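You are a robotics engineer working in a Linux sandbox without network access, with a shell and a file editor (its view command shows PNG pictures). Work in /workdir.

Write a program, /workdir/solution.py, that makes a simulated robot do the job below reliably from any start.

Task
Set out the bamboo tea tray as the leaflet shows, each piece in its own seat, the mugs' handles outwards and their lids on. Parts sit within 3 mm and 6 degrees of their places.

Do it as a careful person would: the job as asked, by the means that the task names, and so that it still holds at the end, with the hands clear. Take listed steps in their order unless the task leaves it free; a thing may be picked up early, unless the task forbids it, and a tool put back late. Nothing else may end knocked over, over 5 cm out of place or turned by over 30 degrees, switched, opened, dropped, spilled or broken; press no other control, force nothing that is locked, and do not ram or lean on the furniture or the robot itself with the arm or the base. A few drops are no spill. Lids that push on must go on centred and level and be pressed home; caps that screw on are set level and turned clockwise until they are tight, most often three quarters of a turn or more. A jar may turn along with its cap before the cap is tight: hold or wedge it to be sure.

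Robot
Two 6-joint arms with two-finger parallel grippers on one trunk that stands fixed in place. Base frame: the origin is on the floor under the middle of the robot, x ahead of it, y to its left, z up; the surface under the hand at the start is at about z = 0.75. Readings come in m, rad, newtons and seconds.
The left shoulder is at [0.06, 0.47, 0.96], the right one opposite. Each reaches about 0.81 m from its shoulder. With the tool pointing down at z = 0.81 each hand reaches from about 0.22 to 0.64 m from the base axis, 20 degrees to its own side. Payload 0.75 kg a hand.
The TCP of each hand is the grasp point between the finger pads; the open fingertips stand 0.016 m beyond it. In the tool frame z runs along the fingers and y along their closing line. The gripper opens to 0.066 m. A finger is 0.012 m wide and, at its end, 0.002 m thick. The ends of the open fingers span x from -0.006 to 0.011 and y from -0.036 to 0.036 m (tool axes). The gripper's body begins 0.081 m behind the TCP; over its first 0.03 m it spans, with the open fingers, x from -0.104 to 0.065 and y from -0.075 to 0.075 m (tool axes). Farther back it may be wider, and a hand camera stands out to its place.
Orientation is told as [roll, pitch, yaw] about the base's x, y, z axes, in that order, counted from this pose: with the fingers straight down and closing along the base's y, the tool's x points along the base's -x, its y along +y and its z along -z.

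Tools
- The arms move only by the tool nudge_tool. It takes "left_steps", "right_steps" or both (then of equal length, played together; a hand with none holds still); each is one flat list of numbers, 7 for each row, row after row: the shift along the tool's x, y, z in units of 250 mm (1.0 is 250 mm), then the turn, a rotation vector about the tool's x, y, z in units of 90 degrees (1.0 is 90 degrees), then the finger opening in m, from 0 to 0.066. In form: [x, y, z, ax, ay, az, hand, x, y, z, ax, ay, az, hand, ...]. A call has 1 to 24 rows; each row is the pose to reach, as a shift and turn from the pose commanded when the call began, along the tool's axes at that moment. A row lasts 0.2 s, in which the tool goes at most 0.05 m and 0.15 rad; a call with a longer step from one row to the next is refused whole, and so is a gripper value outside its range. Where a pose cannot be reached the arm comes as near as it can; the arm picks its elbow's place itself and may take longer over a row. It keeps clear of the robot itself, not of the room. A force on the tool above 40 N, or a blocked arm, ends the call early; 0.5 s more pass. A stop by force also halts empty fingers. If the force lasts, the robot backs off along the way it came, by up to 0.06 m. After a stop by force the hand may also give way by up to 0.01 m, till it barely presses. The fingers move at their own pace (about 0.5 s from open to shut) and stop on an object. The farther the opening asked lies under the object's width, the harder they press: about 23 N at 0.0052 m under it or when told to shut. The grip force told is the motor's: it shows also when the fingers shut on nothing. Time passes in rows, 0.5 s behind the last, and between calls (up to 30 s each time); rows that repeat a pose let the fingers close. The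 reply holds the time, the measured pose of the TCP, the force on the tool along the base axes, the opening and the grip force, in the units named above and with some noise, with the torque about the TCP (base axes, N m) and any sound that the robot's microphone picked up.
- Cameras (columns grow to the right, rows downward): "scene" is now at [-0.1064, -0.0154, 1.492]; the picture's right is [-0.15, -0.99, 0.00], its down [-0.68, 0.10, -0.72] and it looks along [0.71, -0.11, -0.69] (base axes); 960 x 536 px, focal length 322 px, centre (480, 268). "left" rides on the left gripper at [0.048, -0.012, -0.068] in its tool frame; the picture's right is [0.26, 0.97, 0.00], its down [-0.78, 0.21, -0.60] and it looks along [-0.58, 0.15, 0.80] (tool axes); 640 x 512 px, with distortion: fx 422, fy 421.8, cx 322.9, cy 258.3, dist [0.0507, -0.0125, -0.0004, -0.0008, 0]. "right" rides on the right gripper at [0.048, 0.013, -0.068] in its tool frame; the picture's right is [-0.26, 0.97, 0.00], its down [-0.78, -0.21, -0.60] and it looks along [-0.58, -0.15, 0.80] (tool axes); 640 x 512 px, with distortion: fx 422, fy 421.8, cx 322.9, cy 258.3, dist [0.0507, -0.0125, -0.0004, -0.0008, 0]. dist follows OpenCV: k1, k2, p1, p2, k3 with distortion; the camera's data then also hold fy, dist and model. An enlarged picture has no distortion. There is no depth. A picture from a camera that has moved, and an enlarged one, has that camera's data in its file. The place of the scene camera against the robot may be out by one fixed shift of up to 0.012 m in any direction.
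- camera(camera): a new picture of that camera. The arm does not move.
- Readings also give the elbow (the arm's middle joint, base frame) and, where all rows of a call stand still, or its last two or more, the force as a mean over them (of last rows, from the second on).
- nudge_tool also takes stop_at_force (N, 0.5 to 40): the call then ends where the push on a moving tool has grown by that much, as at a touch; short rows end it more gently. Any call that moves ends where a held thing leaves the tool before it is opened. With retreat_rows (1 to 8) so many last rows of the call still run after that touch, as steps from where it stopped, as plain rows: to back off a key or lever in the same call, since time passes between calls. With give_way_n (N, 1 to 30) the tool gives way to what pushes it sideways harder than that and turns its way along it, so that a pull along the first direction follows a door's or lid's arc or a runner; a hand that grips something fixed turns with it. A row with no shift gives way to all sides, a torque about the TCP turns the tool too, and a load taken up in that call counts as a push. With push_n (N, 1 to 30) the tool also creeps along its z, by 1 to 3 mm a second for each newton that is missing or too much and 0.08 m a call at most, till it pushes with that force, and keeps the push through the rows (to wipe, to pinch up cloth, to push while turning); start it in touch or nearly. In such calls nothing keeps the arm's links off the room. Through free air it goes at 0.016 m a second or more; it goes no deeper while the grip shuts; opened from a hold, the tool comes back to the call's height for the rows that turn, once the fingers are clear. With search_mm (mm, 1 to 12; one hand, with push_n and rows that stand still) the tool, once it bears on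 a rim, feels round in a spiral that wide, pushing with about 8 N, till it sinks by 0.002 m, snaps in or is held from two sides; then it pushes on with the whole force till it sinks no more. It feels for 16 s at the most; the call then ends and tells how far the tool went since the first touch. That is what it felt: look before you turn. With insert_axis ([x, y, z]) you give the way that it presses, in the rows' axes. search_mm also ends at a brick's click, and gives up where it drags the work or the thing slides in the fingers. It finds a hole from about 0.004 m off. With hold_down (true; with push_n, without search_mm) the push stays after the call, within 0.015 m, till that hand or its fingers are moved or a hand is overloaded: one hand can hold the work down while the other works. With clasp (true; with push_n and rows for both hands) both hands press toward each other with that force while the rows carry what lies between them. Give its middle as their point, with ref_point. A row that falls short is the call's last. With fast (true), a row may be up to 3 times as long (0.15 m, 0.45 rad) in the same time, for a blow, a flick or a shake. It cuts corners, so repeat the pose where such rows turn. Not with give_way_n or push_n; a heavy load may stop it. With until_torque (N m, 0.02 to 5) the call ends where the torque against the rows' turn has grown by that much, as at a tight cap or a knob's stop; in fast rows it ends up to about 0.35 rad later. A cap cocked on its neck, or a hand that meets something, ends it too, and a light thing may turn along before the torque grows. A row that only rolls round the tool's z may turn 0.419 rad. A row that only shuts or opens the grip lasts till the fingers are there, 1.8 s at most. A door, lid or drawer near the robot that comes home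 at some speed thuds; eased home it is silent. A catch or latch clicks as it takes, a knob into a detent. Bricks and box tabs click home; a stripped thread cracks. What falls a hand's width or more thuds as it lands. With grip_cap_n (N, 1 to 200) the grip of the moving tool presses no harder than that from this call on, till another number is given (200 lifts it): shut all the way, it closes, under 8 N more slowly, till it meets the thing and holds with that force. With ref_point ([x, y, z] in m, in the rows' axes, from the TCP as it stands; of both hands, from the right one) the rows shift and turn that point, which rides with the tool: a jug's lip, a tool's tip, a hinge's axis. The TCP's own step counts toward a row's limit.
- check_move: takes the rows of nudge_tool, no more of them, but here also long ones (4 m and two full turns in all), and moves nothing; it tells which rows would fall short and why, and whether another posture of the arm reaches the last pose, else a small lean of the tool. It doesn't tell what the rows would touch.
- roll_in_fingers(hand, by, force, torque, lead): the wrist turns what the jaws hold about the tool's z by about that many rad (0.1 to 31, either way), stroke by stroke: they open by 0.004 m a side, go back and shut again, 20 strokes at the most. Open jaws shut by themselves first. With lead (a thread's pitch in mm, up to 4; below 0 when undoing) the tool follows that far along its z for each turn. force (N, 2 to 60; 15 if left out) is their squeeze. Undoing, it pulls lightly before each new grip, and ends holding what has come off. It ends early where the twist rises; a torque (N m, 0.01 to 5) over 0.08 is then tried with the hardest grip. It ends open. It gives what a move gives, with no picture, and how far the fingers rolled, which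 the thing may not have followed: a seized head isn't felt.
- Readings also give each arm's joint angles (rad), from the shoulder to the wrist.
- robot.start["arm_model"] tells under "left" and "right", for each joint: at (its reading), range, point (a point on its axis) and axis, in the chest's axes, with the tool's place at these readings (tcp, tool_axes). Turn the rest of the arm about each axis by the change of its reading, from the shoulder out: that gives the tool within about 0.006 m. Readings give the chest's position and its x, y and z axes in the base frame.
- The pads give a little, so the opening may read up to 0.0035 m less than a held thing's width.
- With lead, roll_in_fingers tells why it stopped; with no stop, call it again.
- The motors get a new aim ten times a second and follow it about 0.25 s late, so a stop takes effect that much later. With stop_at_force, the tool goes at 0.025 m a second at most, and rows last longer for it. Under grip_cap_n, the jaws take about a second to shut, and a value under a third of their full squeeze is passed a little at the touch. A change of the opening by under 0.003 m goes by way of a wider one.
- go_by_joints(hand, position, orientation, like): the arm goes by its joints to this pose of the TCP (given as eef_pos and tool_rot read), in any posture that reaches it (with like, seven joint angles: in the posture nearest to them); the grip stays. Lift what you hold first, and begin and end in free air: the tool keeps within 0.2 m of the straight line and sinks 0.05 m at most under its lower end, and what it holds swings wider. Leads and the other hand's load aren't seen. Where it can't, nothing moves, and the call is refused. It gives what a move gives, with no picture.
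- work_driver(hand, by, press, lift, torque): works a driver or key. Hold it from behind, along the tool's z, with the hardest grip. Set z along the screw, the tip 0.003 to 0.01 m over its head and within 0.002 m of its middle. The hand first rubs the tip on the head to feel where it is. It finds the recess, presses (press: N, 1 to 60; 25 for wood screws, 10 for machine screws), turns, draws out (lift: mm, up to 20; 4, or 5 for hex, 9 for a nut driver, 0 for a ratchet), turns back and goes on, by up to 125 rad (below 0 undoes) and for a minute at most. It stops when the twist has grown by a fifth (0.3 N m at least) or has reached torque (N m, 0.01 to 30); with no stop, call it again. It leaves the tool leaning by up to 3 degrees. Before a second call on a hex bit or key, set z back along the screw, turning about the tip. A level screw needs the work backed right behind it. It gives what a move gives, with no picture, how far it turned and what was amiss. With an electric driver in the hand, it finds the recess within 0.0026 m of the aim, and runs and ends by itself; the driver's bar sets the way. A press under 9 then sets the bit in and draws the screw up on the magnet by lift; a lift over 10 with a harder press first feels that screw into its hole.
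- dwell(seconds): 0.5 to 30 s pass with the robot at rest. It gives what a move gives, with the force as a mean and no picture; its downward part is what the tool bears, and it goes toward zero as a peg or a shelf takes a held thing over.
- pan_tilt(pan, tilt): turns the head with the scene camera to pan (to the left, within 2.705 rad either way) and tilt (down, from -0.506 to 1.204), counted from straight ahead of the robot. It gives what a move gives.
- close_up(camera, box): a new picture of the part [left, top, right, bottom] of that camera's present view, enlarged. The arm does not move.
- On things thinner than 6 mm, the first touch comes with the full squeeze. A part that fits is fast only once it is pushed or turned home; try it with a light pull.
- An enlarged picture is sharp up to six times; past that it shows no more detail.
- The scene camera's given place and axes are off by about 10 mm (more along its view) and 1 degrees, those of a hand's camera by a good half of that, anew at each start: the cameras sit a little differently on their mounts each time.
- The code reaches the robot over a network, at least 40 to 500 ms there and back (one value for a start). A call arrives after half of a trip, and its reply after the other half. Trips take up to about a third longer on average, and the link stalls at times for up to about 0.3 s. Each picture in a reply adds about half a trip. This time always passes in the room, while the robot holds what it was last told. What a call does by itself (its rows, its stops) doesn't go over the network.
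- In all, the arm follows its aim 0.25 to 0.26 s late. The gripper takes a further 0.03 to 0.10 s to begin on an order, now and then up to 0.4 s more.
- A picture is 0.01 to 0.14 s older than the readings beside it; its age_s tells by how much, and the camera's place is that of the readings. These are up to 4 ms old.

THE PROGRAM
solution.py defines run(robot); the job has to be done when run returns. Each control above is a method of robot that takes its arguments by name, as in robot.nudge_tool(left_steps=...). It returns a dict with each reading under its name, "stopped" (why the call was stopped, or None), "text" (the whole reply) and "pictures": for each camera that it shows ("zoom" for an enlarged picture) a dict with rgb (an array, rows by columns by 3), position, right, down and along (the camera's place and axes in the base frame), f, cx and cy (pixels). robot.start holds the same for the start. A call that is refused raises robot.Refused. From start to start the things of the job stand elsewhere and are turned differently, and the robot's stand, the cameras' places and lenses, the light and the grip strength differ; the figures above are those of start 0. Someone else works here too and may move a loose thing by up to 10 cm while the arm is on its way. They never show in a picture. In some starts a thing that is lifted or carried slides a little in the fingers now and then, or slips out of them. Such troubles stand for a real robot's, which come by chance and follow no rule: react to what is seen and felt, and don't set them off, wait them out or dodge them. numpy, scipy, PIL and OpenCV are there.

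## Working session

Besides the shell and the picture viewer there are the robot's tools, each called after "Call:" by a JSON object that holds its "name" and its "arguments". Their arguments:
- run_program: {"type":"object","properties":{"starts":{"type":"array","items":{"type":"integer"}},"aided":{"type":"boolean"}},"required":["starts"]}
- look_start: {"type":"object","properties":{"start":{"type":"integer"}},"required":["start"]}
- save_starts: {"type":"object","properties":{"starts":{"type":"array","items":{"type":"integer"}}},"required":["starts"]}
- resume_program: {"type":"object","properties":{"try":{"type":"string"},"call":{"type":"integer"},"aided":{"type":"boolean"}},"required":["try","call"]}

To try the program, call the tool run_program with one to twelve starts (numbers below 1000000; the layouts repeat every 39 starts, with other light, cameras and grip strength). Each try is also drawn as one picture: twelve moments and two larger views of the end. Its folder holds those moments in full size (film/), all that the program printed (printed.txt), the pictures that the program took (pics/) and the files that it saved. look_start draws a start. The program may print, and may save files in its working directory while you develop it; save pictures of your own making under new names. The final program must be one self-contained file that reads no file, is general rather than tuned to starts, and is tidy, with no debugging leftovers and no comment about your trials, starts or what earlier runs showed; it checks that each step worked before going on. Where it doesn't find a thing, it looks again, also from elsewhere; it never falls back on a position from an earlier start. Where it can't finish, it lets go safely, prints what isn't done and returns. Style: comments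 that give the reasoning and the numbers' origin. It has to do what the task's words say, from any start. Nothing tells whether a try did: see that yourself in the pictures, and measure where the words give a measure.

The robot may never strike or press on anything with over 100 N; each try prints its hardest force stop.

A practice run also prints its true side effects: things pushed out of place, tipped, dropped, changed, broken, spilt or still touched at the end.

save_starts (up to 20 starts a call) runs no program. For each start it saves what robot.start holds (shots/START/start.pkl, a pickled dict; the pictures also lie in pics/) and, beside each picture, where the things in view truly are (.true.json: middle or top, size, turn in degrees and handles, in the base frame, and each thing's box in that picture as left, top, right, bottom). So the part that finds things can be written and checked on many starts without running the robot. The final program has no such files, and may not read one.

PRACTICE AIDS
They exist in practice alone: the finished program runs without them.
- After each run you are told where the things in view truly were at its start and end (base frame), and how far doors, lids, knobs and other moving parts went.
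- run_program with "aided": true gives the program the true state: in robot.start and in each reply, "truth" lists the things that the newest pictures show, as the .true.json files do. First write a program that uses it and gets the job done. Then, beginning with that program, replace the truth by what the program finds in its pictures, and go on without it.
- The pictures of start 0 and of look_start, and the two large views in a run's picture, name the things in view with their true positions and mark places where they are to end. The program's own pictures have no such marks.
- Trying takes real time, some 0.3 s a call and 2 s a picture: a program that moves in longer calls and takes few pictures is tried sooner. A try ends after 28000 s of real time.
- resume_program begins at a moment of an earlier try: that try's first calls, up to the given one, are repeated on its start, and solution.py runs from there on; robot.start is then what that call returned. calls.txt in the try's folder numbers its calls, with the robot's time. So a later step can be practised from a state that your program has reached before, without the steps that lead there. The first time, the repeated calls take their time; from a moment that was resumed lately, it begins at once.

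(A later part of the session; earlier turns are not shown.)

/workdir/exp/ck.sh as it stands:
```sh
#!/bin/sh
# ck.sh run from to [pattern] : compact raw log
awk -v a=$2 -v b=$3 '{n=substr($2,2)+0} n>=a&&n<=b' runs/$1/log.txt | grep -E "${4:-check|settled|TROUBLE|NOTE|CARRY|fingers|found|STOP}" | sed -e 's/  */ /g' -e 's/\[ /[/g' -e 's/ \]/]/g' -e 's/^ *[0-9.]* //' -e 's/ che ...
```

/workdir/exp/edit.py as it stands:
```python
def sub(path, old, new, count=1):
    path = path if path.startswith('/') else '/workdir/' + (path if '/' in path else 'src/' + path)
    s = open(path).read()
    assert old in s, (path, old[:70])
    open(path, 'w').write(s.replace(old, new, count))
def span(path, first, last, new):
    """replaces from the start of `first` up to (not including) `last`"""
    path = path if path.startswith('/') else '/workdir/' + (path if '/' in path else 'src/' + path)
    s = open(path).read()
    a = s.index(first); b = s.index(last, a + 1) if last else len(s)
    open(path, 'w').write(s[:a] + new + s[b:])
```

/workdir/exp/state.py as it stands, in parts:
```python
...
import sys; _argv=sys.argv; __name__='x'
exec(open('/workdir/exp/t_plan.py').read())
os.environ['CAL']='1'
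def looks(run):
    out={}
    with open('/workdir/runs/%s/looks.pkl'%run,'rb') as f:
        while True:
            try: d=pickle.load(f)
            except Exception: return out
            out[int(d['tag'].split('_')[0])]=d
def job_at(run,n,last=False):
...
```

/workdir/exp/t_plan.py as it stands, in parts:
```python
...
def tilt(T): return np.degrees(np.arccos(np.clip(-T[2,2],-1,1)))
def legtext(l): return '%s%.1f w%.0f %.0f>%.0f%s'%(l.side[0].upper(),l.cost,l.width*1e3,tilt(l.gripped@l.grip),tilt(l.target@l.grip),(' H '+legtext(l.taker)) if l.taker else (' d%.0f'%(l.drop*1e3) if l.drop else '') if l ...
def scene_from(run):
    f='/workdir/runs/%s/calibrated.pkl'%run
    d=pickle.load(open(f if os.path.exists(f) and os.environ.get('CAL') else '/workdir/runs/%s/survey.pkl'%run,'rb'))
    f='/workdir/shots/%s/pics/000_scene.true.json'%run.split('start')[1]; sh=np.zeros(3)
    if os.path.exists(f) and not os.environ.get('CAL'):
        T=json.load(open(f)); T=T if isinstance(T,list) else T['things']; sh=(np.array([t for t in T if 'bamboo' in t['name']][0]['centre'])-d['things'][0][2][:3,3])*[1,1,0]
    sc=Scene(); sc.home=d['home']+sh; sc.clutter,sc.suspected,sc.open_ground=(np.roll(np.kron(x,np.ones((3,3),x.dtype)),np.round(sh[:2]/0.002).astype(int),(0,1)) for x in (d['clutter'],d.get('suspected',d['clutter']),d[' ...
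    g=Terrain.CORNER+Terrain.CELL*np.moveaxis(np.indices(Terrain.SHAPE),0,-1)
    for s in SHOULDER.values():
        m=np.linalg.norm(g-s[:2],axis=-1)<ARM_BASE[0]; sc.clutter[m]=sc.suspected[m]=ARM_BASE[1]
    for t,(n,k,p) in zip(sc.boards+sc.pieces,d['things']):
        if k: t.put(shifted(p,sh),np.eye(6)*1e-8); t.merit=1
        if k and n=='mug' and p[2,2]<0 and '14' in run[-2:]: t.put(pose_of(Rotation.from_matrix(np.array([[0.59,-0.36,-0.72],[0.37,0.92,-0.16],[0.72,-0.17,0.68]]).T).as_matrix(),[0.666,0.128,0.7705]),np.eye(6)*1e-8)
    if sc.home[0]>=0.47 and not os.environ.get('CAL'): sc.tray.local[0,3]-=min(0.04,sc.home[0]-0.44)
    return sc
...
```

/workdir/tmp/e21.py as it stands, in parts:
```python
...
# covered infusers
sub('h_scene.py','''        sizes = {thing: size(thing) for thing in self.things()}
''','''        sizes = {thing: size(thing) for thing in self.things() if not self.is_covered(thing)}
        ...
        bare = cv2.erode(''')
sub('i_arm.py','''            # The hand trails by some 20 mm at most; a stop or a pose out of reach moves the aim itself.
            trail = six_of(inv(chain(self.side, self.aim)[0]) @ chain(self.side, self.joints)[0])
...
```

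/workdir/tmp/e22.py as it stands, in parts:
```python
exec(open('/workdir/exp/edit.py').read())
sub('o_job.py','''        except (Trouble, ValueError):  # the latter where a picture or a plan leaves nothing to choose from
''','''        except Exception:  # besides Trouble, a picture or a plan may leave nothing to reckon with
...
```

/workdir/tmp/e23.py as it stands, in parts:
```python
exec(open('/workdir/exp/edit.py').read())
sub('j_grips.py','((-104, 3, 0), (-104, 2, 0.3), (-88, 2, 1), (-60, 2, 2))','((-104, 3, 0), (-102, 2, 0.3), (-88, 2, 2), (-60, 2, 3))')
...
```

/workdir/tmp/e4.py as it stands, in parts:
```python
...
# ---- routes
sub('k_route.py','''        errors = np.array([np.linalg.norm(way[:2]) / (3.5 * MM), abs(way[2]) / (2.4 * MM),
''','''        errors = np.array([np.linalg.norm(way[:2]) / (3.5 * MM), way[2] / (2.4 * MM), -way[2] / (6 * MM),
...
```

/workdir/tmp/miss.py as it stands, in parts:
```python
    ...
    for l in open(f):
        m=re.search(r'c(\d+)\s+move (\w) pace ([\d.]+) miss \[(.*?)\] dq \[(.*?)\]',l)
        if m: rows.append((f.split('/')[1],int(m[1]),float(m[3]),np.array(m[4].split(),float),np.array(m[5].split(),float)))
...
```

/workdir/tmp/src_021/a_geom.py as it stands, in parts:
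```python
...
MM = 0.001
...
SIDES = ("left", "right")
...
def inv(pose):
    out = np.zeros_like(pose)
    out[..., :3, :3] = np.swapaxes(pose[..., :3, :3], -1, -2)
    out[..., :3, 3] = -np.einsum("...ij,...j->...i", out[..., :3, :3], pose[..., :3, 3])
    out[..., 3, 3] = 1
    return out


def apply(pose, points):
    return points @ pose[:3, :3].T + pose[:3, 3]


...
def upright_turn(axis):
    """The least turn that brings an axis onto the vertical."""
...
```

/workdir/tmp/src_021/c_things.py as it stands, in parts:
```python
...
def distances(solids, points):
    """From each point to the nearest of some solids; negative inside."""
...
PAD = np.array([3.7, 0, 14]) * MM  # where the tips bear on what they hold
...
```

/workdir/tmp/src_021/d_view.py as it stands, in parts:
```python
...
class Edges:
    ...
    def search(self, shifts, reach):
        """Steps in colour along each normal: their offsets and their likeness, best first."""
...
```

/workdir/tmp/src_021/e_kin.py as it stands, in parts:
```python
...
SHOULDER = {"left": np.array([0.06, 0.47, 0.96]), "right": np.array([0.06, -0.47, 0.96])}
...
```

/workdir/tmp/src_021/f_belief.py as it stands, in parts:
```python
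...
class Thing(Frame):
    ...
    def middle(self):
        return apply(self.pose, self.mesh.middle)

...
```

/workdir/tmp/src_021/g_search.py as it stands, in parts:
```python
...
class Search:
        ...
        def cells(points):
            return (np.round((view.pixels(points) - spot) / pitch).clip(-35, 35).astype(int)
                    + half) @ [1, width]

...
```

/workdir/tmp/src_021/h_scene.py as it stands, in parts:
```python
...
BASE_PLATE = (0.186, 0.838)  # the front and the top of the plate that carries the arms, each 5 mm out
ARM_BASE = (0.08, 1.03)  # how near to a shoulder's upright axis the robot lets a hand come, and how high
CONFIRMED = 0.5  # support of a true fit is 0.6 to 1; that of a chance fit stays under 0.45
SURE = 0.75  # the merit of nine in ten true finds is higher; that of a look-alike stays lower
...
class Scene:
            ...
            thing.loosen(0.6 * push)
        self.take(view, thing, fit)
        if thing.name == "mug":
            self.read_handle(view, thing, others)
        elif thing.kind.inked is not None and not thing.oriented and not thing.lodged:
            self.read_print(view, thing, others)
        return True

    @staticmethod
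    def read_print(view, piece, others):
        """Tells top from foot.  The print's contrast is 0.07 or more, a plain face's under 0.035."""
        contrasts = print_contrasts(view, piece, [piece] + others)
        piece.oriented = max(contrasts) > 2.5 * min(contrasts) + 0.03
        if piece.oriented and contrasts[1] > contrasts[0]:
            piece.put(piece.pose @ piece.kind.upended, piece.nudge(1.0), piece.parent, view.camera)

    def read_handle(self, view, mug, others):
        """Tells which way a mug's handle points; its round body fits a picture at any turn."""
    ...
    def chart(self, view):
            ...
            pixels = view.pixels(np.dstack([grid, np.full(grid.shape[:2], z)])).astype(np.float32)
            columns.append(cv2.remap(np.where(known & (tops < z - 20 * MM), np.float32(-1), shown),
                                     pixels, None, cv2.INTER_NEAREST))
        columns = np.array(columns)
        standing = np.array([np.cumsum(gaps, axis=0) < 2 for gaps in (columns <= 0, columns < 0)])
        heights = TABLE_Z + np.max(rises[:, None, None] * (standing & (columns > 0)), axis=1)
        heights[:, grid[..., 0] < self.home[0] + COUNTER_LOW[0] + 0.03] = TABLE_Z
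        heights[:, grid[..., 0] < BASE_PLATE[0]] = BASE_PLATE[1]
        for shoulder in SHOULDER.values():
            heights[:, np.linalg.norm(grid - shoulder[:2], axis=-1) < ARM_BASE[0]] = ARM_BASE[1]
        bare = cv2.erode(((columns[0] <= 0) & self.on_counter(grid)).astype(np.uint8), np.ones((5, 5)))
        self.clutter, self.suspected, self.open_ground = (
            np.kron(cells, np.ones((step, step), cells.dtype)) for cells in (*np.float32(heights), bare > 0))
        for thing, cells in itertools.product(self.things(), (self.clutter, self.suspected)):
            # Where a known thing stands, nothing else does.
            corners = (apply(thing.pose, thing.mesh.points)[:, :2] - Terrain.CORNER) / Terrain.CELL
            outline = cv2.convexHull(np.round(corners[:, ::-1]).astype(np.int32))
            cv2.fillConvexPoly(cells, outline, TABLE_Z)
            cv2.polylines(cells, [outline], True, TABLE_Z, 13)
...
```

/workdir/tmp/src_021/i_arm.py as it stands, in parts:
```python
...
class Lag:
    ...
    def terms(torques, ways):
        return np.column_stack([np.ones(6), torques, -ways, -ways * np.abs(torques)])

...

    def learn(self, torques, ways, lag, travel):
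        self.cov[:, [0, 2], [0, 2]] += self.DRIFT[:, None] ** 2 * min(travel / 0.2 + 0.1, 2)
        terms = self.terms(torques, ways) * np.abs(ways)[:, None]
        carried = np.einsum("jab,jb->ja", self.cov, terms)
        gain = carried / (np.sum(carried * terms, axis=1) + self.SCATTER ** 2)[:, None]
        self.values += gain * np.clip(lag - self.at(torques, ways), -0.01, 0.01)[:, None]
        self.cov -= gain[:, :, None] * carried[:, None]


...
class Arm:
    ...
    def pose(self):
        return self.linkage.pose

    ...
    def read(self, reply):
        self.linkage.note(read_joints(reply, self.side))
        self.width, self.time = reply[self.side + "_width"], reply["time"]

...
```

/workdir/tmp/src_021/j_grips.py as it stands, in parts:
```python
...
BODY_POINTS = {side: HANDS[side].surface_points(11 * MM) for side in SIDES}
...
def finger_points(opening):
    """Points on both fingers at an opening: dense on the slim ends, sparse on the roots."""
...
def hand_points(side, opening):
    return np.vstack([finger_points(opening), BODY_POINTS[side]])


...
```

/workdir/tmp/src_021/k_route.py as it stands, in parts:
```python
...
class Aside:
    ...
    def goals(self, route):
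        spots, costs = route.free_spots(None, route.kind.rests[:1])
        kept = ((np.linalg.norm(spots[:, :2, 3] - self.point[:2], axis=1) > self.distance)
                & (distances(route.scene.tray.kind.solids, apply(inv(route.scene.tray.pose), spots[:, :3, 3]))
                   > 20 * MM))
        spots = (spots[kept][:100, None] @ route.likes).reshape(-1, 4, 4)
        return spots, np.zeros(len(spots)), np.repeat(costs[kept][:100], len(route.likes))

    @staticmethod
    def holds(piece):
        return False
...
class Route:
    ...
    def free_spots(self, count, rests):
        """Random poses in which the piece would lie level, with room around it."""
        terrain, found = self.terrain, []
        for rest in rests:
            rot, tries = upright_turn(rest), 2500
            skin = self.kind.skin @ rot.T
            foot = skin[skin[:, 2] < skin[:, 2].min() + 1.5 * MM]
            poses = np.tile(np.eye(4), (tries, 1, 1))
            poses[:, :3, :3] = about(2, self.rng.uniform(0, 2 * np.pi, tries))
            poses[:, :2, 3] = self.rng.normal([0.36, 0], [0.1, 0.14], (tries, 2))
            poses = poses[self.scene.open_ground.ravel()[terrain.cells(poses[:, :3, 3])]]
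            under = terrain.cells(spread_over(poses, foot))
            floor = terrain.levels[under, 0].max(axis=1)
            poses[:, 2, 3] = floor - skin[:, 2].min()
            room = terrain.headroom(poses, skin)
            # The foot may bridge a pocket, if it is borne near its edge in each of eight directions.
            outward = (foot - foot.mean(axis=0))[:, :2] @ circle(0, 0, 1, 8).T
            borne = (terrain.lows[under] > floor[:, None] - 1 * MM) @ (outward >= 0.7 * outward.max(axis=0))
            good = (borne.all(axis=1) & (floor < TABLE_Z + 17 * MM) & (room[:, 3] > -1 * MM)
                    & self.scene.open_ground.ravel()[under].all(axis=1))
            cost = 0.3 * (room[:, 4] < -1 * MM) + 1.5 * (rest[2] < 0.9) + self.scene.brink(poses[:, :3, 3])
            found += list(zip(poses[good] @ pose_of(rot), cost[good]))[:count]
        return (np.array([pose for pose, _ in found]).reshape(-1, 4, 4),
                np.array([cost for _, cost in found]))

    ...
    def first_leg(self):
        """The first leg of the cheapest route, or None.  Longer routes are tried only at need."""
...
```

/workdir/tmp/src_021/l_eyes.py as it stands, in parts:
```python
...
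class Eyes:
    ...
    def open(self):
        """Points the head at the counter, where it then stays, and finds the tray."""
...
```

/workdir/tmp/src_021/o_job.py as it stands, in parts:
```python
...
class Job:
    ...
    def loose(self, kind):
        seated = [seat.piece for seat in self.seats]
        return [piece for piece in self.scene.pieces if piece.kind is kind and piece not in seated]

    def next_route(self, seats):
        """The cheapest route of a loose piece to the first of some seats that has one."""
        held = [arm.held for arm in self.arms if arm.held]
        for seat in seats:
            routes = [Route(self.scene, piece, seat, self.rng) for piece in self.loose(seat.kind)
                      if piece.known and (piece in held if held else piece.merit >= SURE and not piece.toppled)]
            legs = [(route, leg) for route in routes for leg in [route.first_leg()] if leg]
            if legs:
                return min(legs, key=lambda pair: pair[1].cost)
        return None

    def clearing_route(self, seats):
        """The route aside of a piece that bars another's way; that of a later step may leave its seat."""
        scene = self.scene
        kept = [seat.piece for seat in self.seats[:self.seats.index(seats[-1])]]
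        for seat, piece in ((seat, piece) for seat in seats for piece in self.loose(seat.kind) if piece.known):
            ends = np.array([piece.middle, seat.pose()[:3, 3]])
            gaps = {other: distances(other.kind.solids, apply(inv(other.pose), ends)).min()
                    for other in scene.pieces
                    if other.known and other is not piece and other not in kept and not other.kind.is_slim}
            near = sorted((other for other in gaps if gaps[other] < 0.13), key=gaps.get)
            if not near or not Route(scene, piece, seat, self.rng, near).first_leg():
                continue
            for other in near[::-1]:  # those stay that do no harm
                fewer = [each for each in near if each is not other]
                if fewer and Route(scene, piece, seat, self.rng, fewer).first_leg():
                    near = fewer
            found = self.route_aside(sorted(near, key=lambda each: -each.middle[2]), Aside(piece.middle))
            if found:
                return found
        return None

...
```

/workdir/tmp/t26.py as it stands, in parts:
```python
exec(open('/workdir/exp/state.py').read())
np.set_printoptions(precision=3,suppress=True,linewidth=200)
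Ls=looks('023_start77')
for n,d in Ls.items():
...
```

```bash
cd /workdir && cat > tmp/t27.py <<'E'
exec(open('/workdir/exp/state.py').read())
import re
np.set_printoptions(precision=3,suppress=True,linewidth=200)
rows=[]; first=[]
for f in sorted(glob.glob('/workdir/runs/02[03]_*/looks.pkl')+glob.glob('/workdir/runs/01[78]_*/looks.pkl')):
    run=f.split('/')[-2]; moves={}
    for l in open(f.replace('looks.pkl','log.txt')):
        m=re.search(r'c(\d+)\s+move (\w) pace ([\d.]+) miss \[(.*?)\] dq \[(.*?)\]',l)
        if m: moves[int(m[1])]=(m[2],np.array(m[4].split(),float),np.array(m[5].split(),float))
    for s in 'lr':
        k=[n for n in moves if moves[n][0]==s]
        if k: first.append(moves[k[0]][2])
    for n,d in looks(run).items():
        side=d['tag'].split('_')[1]
        if side in SIDES:
            a=[x for x in d['arms'] if x[0]==side][0]
            if a[1][0,3]>0.36: continue
            def gap(p): return np.linalg.norm(np.maximum(p[:,[0,2]]-[0.181,0.833],0),axis=1).min()
            b=gap(apply(a[1],BODY_POINTS[side])); g=gap(apply(a[1],finger_points(round(a[2],3))))
            nxt=[moves[k][1][2] for k in range(n-1,n+5) if k in moves and moves[k][0]==side[0]]
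            if min(b,g)<0.055 and not (run=='023_start77' and 830<n<1060): rows.append((min(b,g),run,n,side[0],a[1][:3,3],'%.0f'%tilt(a[1]),'body %.0f fing %.0f'%(b*1e3,g*1e3),np.round(nxt).astype(int)))
for r in sorted(rows,key=lambda r:r[0])[:32]: print(*r[1:])
print(np.percentile(np.abs(first),[50,90,100],axis=0))
E
python3 tmp/t27.py; sh exp/ck.sh 023_start77 1614 1660 "CARRY|TROUBLE|fingers"
```

```text
020_start23 628 r [ 0.205 -0.423  0.819] 31 body 47 fing 15 [ 2 -2  2]
020_start23 630 r [ 0.206 -0.424  0.792] 30 body 32 fing 15 [ 2 -2  2  1 -1]
023_start77 674 r [ 0.226 -0.008  0.825] 30 body 67 fing 23 [ 0  0 -3]
020_start69 377 r [ 0.345 -0.221  0.822] 50 body 23 fing 88 [-1  0  0 -1]
020_start23 613 r [ 0.221 -0.432  0.804] 27 body 57 fing 24 [-13 -11 -10 -10 -14]
023_start77 261 r [ 0.248 -0.279  0.856] 61 body 37 fing 24 [ 0  0  0 -1]
023_start77 672 r [ 0.227 -0.009  0.848] 30 body 88 fing 24 [0 0]
018_start21 873 l [0.243 0.324 0.79 ] 6 body 29 fing 25 [0 0 0 0]
020_start23 611 r [ 0.222 -0.433  0.834] 27 body 84 fing 25 [-13 -11 -10]
023_start77 1606 l [0.247 0.448 0.799] 12 body 25 fing 32 [ 0 -6 -6 -6]
020_start38 347 r [ 0.248 -0.278  0.858] 60 body 39 fing 25 [-1  1 -1]
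018_start21 871 l [0.241 0.325 0.797] 5 body 36 fing 25 [0 0 0]
018_start31 654 l [0.248 0.284 0.788] 6 body 29 fing 35 [ 1  1 -2  1  0]
023_start77 817 l [0.244 0.434 0.808] 9 body 36 fing 29 [-11 -11 -11 -27 -29]
023_start77 815 l [0.244 0.434 0.808] 9 body 36 fing 30 [-11 -11 -11]
020_start27 886 l [0.286 0.309 0.791] 6 body 30 fing 63 [0 1 1 0]
023_start77 1625 l [0.247 0.428 0.795] 10 body 30 fing 34 [1 0 0]
023_start77 799 l [0.245 0.429 0.802] 1 body 34 fing 31 [ -5  -4  -4 -20 -19]
023_start42 830 r [0.347 0.177 0.843] 50 body 31 fing 81 [-1  1 -1]
023_start76 601 r [ 0.264 -0.368  0.793] 16 body 31 fing 45 [0 0 1]
018_start25 755 l [0.253 0.047 0.789] 7 body 31 fing 37 [-1  1  0  0]
017_start12 753 l [0.258 0.301 0.789] 6 body 31 fing 41 [ 0  0 -1  0]
017_start3 799 r [0.347 0.176 0.842] 50 body 32 fing 80 [1 0 1 2]
023_start77 797 l [0.245 0.429 0.806] 2 body 38 fing 33 [-5 -4 -4]
023_start77 1604 l [0.247 0.447 0.806] 12 body 33 fing 34 [ 0 -6 -6]
020_start27 884 l [0.286 0.309 0.799] 7 body 34 fing 63 [0 1 1]
023_start77 1623 l [0.25  0.429 0.799] 10 body 34 fing 37 [1 0]
023_start42 828 r [0.348 0.177 0.851] 50 body 35 fing 84 [-1  1]
023_start76 291 l [ 0.345 -0.178  0.852] 50 body 36 fing 97 [ 1  0  0 -3  1]
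023_start75 628 r [0.32  0.098 0.801] 19 body 36 fing 70 [0 0 1 0 0]
018_start31 652 l [0.247 0.283 0.798] 6 body 38 fing 37 [ 1  1 -2]
017_start3 797 r [0.349 0.176 0.85 ] 50 body 38 fing 85 [1 0 1]
[[ 1.    1.35  3.6   1.4   2.35  2.2 ]
 [ 2.4   4.31  8.31  3.9   5.47  5.4 ]
 [ 4.8   7.3  17.    6.3   8.9   8.5 ]]
c1619 CARRY spoon [247.1 449. 760.2] tilt 2 seat [-50. -24. 11.] left cost 17.0 w5 pad[13. 0. 8.7] lean 10>10 seat drop 0 cpu 214
c1627 fingers l asked 0.0 read 4.4
c1649 fingers l asked 15.3 read 15.4
c1653 CARRY infuser [413.6 -214.6 790.4] tilt 0 seat [0. 0. 33.] right cost 0.0 w56 pad[0. 0. 59.7] lean 0>0 seat drop 0 cpu 218
```

```bash
cd /workdir && cat > tmp/t28.py <<'E'
exec(open('/workdir/exp/state.py').read())
np.set_printoptions(precision=0,suppress=True,linewidth=200)
zs=np.arange(0.83,1.1,0.015); print(' '*30,zs*1e3)
for run,n,dz,what in (('020_start23',630,-0.016,'ok'),('023_start77',1625,-0.016,'ok'),('020_start34',488,0,'ok'),('018_start21',547,0,'ok'),('023_start77',799,0,'BL'),('023_start77',817,0,'BL'),('023_start77',1606,-0.010,'BL'),('020_start23',604,0,'BL'),('020_start38',723,0,'BL')):
    d=looks(run)[n]; side=d['tag'].split('_')[1]; a=[x for x in d['arms'] if x[0]==side][0]
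    p=apply(a[1],hand_points(side,round(a[2],3)))+[0,0,dz]; r=np.linalg.norm((p-SHOULDER[side])[:,:2],axis=1)
    print(run,'%4d'%n,what,' '*8,np.array([r[(p[:,2]>=z)&(p[:,2]<z+0.015)].min(initial=1) for z in zs])*1e3,np.round(a[1][:3,2]*57))
print(SHOULDER)
E
python3 tmp/t28.py | sed -e 's/1000\./    -/g'; python3 exp/ov.py 023_start53 1 0 767 769 771 776 778 800 2>&1 | tail -2
```

```text
                               [ 830.  845.  860.  875.  890.  905.  920.  935.  950.  965.  980.  995. 1010. 1025. 1040. 1055. 1070. 1085. 1100.]
020_start23  630 ok          [ 143.  152.  154.  138.  118.  106.  118.  123.  208.  211.  221.  231.     -     -     -     -     -     -     -] [-26. -12. -49.]
023_start77 1625 ok          [ 159.  121.  123.  125.  166.  171.  170.  170.  172.  176.  176.  178.  180.     -     -     -     -     -     -] [ -5.   9. -56.]
020_start34  488 ok          [    -     -     -  154.  140.  137.  134.  129.  116.   86.   91.   86.  117.  117.  115.  111.  112.  110.  110.] [  2.  -5. -57.]
018_start21  547 ok          [    -     -     -     -  132.  125.  119.  111.   99.   98.  102.  101.   98.  123.  120.  119.  117.  121.  120.] [  0.  -0. -57.]
023_start77  799 BL          [ 154.  150.  109.  109.  109.  150.  150.  150.  149.  149.  148.  148.  148.  148.     -     -     -     -     -] [  1.  -1. -57.]
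023_start77  817 BL          [ 155.  149.  115.  108.  109.  109.  149.  151.  149.  152.  150.  153.  155.  152.  151.     -     -     -     -] [  1.   9. -56.]
023_start77 1606 BL          [ 152.  110.  110.  110.  111.  152.  152.  151.  151.  150.  150.  150.  151.  150.     -     -     -     -     -] [ -0. -12. -56.]
020_start23  604 BL          [    -     -     -     -   84.   80.   76.   73.   69.   57.   53.   63.   53.   60.   60.   58.   55.   52.   53.] [  2.  -1. -57.]
020_start38  723 BL          [    -     -     -     -  100.   96.   94.   90.   75.     -   51.   52.   84.   84.   85.   80.   83.   79.   80.] [ -1.   0. -57.]
{'left': array([0., 0., 1.]), 'right': array([ 0., -0.,  1.])}
                           ~^^^^^^^^^^^^^^^^^^^^
KeyError: 776
```

View /workdir/tmp/a.png

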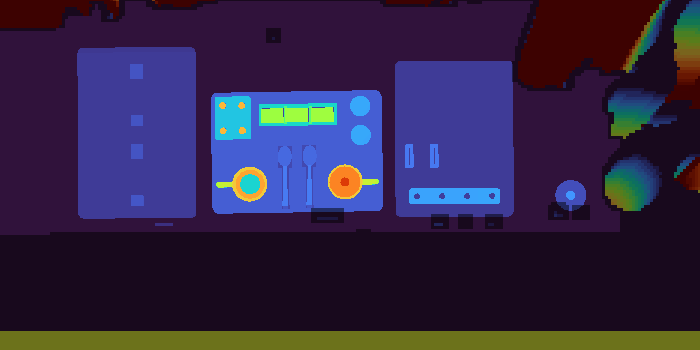

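```bash
cd /workdir && cat > tmp/e24.py <<'E'
exec(open('/workdir/exp/edit.py').read())
span('h_scene.py','ARM_BASE = ','CONFIRMED = ','''# Radius and top of an arm's foot and of its turret, each with the room that the robot keeps around it.
ARM_BASE = ((0.116, 0.876), (0.08, 1.03))
''')
span('h_scene.py','        for shoulder in SHOULDER.values():','        bare = cv2.erode','''        for shoulder, (radius, top) in itertools.product(SHOULDER.values(), ARM_BASE):
            heights[:, np.linalg.norm(grid - shoulder[:2], axis=-1) < radius] = top
''')
sub('exp/t_plan.py','''    for s in SHOULDER.values():
        m=np.linalg.norm(g-s[:2],axis=-1)<ARM_BASE[0]; sc.clutter[m]=sc.suspected[m]=ARM_BASE[1]''','''    for s,(r,top) in itertools.product(SHOULDER.values(),ARM_BASE):
        m=np.linalg.norm(g-s[:2],axis=-1)<r; sc.clutter[m]=sc.suspected[m]=top''')
sub('i_arm.py','''    def learn(self, torques, ways, lag, travel):
''','''    def learn(self, torques, ways, lag, travel):
        """Takes in a move, unless it ended so far from all that is expected that something held it up."""
        expected = np.sum(self.terms(torques, ways) * [self.values, self.USUAL], axis=2)
        if np.any(np.abs(ways * (lag - expected)).min(axis=0) > 0.008 + 3 * self.SCATTER):
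            return
''')
span('o_job.py','    def next_route(self','    def clearing_route(','''    def next_route(self, seats):
        """The cheapest route of a loose piece to the first of some seats that has one.

        Of two like pieces, the one that is left over has to get to the other seat, so that counts too.
        """
        held = [arm.held for arm in self.arms if arm.held]

        def routes_to(seat):
            routes = [Route(self.scene, piece, seat, self.rng) for piece in self.loose(seat.kind)
                      if piece.known and (piece in held if held else piece.merit >= SURE and not piece.toppled)]
            return [(route, leg) for route in routes for leg in [route.first_leg()] if leg]

        for seat in seats:
            found = routes_to(seat)
            if found:
                rest = [pair for twin in seats if twin.kind is seat.kind and twin is not seat and len(found) > 1
                        for pair in routes_to(twin)]
                costs = [leg.cost + min([30] + [then.cost for other, then in rest if other.piece is not route.piece])
                         for route, leg in found]
                return found[np.argmin(costs)]
        return None

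''')
sub('k_route.py','''            rot, tries = upright_turn(rest), 2500
''','''            rot, tries = upright_turn(rest), 7000
''')
sub('k_route.py','''            poses = poses[self.scene.open_ground.ravel()[terrain.cells(poses[:, :3, 3])]]
''','''            poses = poses[self.scene.open_ground.ravel()[terrain.cells(poses[:, :3, 3])]][:2500]
''')
span('k_route.py','''        kept = ((np.linalg.norm(spots[:, :2, 3] - self.point''','''    @staticmethod
    def holds(piece):''','''        kept = ((np.linalg.norm(spots[:, :2, 3] - self.point[:2], axis=1) > self.distance)
                & (distances(route.scene.tray.kind.solids, apply(inv(route.scene.tray.pose), spots[:, :3, 3]))
                   > 20 * MM))
        costs += 3 * np.abs(spots[:, 1, 3] - route.piece.middle[1])  # it has to come back, too
        spots = (spots[kept][:100, None] @ route.likes).reshape(-1, 4, 4)
        return spots, np.zeros(len(spots)), np.repeat(costs[kept][:100], len(route.likes))

''')
E
python3 tmp/e24.py; cat > tmp/t29.py <<'E'
exec(open('/workdir/exp/state.py').read())
job=job_at('023_start77',792); sc=job.scene
seats=[s for s in job.steps[5] if not s.piece]
for k in range(3):
    t0=time.time(); f=job.next_route(seats); l=f[1]; T=l.gripped@l.grip
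    print(legtext(l),T[:3,2]*57,T[:3,1]*57,apply(l.grip,PAD)*1e3,'%.0f'%(l.first_opening*1e3),'%.1fs'%(time.time()-t0)); f[0].piece.tried_grips.append(l.grip)
job=job_at('023_start122',1362,True); f=job.next_route([s for s in job.steps[8] if not s.piece]); print(f[0].piece.middle*1e3,f[0].seat.pose()[:3,3]*1e3,legtext(f[1]))
job=job_at('020_start23',622); f=job.next_route([s for s in job.steps[3] if not s.piece]); print(f[0].piece.middle*1e3,legtext(f[1]))
E
python3 tmp/t29.py;  sh exp/ck.sh 023_start53 765 832 "see [0-9]*_left|move|check|CARRY|fingers|found|STOP" | cut -c1-140
```

```text
L3.1 w5 11>10 [ -7.   8. -56.] [57. -2. -7.] [13.  0.  9.] 15 0.5s
L4.3 w6 11>10 [ -7.   8. -56.] [-57.   2.   7.] [ 0.  0. 10.] 16 0.4s
L4.6 w5 11>10 [ -7.   8. -56.] [57. -2. -7.] [13.  0.  9.] 15 0.4s
[ 458. -443.  765.] [484.   8. 851.] R0.5 w16 30>30
[ 219. -432.  766.] R5.7 w39 27>31 relay
c766 move l pace 30.0 miss [0.4 0.5 -2.6] dq [1.9 6.8 -4.8 -2.8 3.7 3.3] F [-4.9 2.6 -1.7] w 65.6
c767 see 767_left lefmat:0.97 mug:0.96 inf:0.99
c768 move l pace 30.0 miss [-0.3 -0.7 0.7] dq [-0.2 -3.3 5. -4. -5.5 0.3] F [2.8 -1.9 -0.9] w 65.6
c769 see 769_left lefmat:0.95 mug:0.81
c770 move l pace 30.0 miss [0.2 1. 0.] dq [2. 0.1 -0.5 -1.4 2. 1.7] F [0.8 -0.3 -1.4] w 65.6
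c771 see 771_left lefmat:0.98 mug:0.93 org:0.49! tra:0.71 rigmat:0.94 yelcar:0.45! grecar:0.63 inf:0.61 mil:0.74
c771 CARRY mug [707.1 127.7 789.6] tilt 47 seat [-62. 96. 8.] left cost 12.9 w63 pad[-3.3 12.3 36.] lean 56>40 HAND right cost 0.0 w5 pad[24
c776 move l pace 30.0 miss [1. 1. 0.2] dq [1.7 0.7 -1.3 -1. -1. -0.] F [6.5 -0.7 -1.9] w 65.6
c778 see 778_left tra:0.76 mug:0.67 rigmat:0.79 org:0.78 cofsti:0.85 lefmat:0.84 yelcar:0.90 grecar:0.80 inf:0.74 mil:0.83
c779 move l pace 10.0 miss [-0.1 -0.4 1.6] dq [0.3 -1.2 -2.5 1. 4.6 0.9] F [3.5 -0.3 -1.] w 65.6
c780 see 780_left mug:0.55 tra:0.74 org:0.84 lefmat:0.95 rigmat:0.82
c780 T 0.55 
c781 move l pace 3.8 miss [-0.2 -1. -0.9] dq [-1. 4.9 -7.6 4.1 4. 0.7] F [-9.7 3.2 0.8] w 65.6
c782 fingers l asked 0.0 read 54.0
c783 fingers l asked 64.0 read 63.8
c784 move l pace 10.0 miss [0.6 -1.1 0.2] dq [-0.2 6.5 -12.6 1.2 6. -0.6] F [-3.8 1.7 -1.] w 63.8
c787 move l pace 30.0 miss [-0.3 -0. -0.1] dq [-1.9 -1. 1. 1.7 0.1 -1.8] F [2.7 -0.2 0.1] w 63.8
c799 move l pace 30.0 miss [-0.6 0.2 -0.5] dq [-0.9 1.1 -1.5 3.4 4.5 -7.1] F [5.6 -3.6 -1.4] w 63.8
c800 see 800_left lefmat:0.99 mug:0.87 inf:0.70
c800 CARRY mug [713.5 115.1 774.5] tilt 89 seat [-62. 96. 8.] left cost 19.8 w63 pad[-6. 10.4 21.9] lean 48>60 HAND right cost 0.0 w5 pad[25
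c804 move l pace 30.0 miss [-0.1 -0.2 -2.4] dq [-0.4 2.5 3.7 5. -5.8 -8.] F [-4.9 3.4 -0.4] w 63.8
c806 see 806_left mug:0.91
c807 move l pace 10.0 miss [-1.4 -0.1 -7.5] dq [-0.2 7.7 6.7 0.2 -8.6 -1.7] F [-11.8 9.3 1.3] w 63.8
c808 see 808_left mug:0.81
c808 T 0.81 
c809 move l pace 10.0 miss [0.6 -0.5 2.2] dq [-0.4 -2.3 -0.5 2.8 -1.4 -1.8] F [1.2 -1. 0.] w 63.8
c810 move l pace 10.0 miss [0.2 -0.2 1.8] dq [0. 1. -9.1 -7.9 8.5 8.] F [11. -9.4 -1.5] w 63.8
c811 move l pace 3.8 miss [0.7 0.6 2.3] dq [1.5 -4.9 3.2 -0.1 -1.4 3.3] F [-4.7 4.7 0.2] w 63.9
c812 move l pace 10.0 miss [1.3 1. 3.2] dq [1.1 -3.2 -2.1 3.8 3.5 -3.9] F [0.4 0.1 -1.] w 63.9
c813 move l pace 10.0 miss [0.1 0.6 -0.3] dq [0.9 -1.6 4.6 2.1 -3.6 1.3] F [-2.9 1.6 -0.7] w 63.8
c814 fingers l asked 0.0 read 61.0
c815 move l pace 5.0 miss [-0. -0.1 1.6] dq [0.3 -1.3 -4.2 -7.8 5.3 9.] F [0.2 -0.5 -3.4] w 60.0
c816 STOPPED stopped in row 7 (left hand): the force on the tool passed its limit at 40 N (the readings are from after the stop); the comman
c816 TROUBLE in move stopped in row 7 (left hand): the force on the tool passed its limit at 40 N (the readings are from after the stop); th
c817 STOPPED stopped in row 8 (left hand): the arm was blocked; the commanded pose is now the measured one
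c817 TROUBLE in move stopped in row 8 (left hand): the arm was blocked; the commanded pose is now the measured one
c818 STOPPED stopped in row 8 (left hand): the arm was blocked; the commanded pose is now the measured one
c818 TROUBLE in move stopped in row 8 (left hand): the arm was blocked; the commanded pose is now the measured one
c819 STOPPED stopped in row 7 (left hand): the force on the tool passed its limit at 40 N (the readings are from after the stop); the comman
c819 TROUBLE in move stopped in row 7 (left hand): the force on the tool passed its limit at 40 N (the readings are from after the stop); th
c822 CARRY mug [685.7 132.8 811.2] tilt 92 seat [-62. 96. 8.] left cost 5.5 w60 pad[-7. 12.1 22.6] lean 39>60 HAND right cost 0.0 w5 pad[17.
c823 STOPPED stopped in row 5 (left hand): the force on the tool passed its limit at 40 N (the readings are from after the stop); the comman
c823 TROUBLE in move stopped in row 5 (left hand): the force on the tool passed its limit at 40 N (the readings are from after the stop); th
c824 move l pace 10.0 miss [-2.2 0.7 -19.3] dq [-0.4 28.7 -3.1 -5.1 5.3 3.5] F [-0.7 1.1 -3.1] w 59.5
c826 see 826_left mug:0.40!
c827 T 0.89 h[1.1 -31.2 -1.6 9.6 0.3 -3.8] 
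```

```bash
cd /workdir && ls src exp && wc -l src/*.py && cat exp/mode_full.py && cat build.sh && nproc
```

```text
exp:
arms.py
ba.py
base0.py
ck.sh
crop.py
dev.py
edit.py
faces.py
fit_arm.py
fit_finger.py
fit_pieces.py
fit_tray.py
hooks.py
lg.sh
mode.py
mode_full.py
mont.py
ov.py
pcrop.py
rect.py
shapes0.py
state.py
sum.sh
t_act.py
t_act2.py
t_act3.py
t_chart.py
t_colour.py
t_fing.py
t_hand.py
t_handle.py
t_ink.py
t_plan.py
t_search.py
t_strokes.py
t_strokes2.py
t_sup.py
t_true.py
t_veil.py

src:
a_geom.py
c_mesh.py
c_things.py
d_view.py
e_kin.py
f_belief.py
g_search.py
h_scene.py
i_arm.py
j_grips.py
k_route.py
l_eyes.py
m_moves.py
n_carry.py
o_job.py
   108 src/a_geom.py
   161 src/c_mesh.py
   270 src/c_things.py
   376 src/d_view.py
    82 src/e_kin.py
   214 src/f_belief.py
   211 src/g_search.py
   355 src/h_scene.py
   250 src/i_arm.py
   206 src/j_grips.py
   322 src/k_route.py
    95 src/l_eyes.py
   198 src/m_moves.py
   252 src/n_carry.py
   379 src/o_job.py
  3479 total
def mode(robot):
    _S['limit'] = 3500
    _run(robot)
#!/bin/sh
# build.sh dev|final : joins src/*.py into solution.py (dev adds the logging hooks)
cd /workdir
if [ "$1" = final ]; then cat src/*.py > solution.py; else
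  (echo "import os; os.environ.update(OMP_NUM_THREADS='1',OPENBLAS_NUM_THREADS='1')"; cat src/*.py exp/hooks.py) > solution.py; fi
python3 -c "compile(open('/workdir/solution.py').read(),'s','exec')" && wc -l solution.py
2
```

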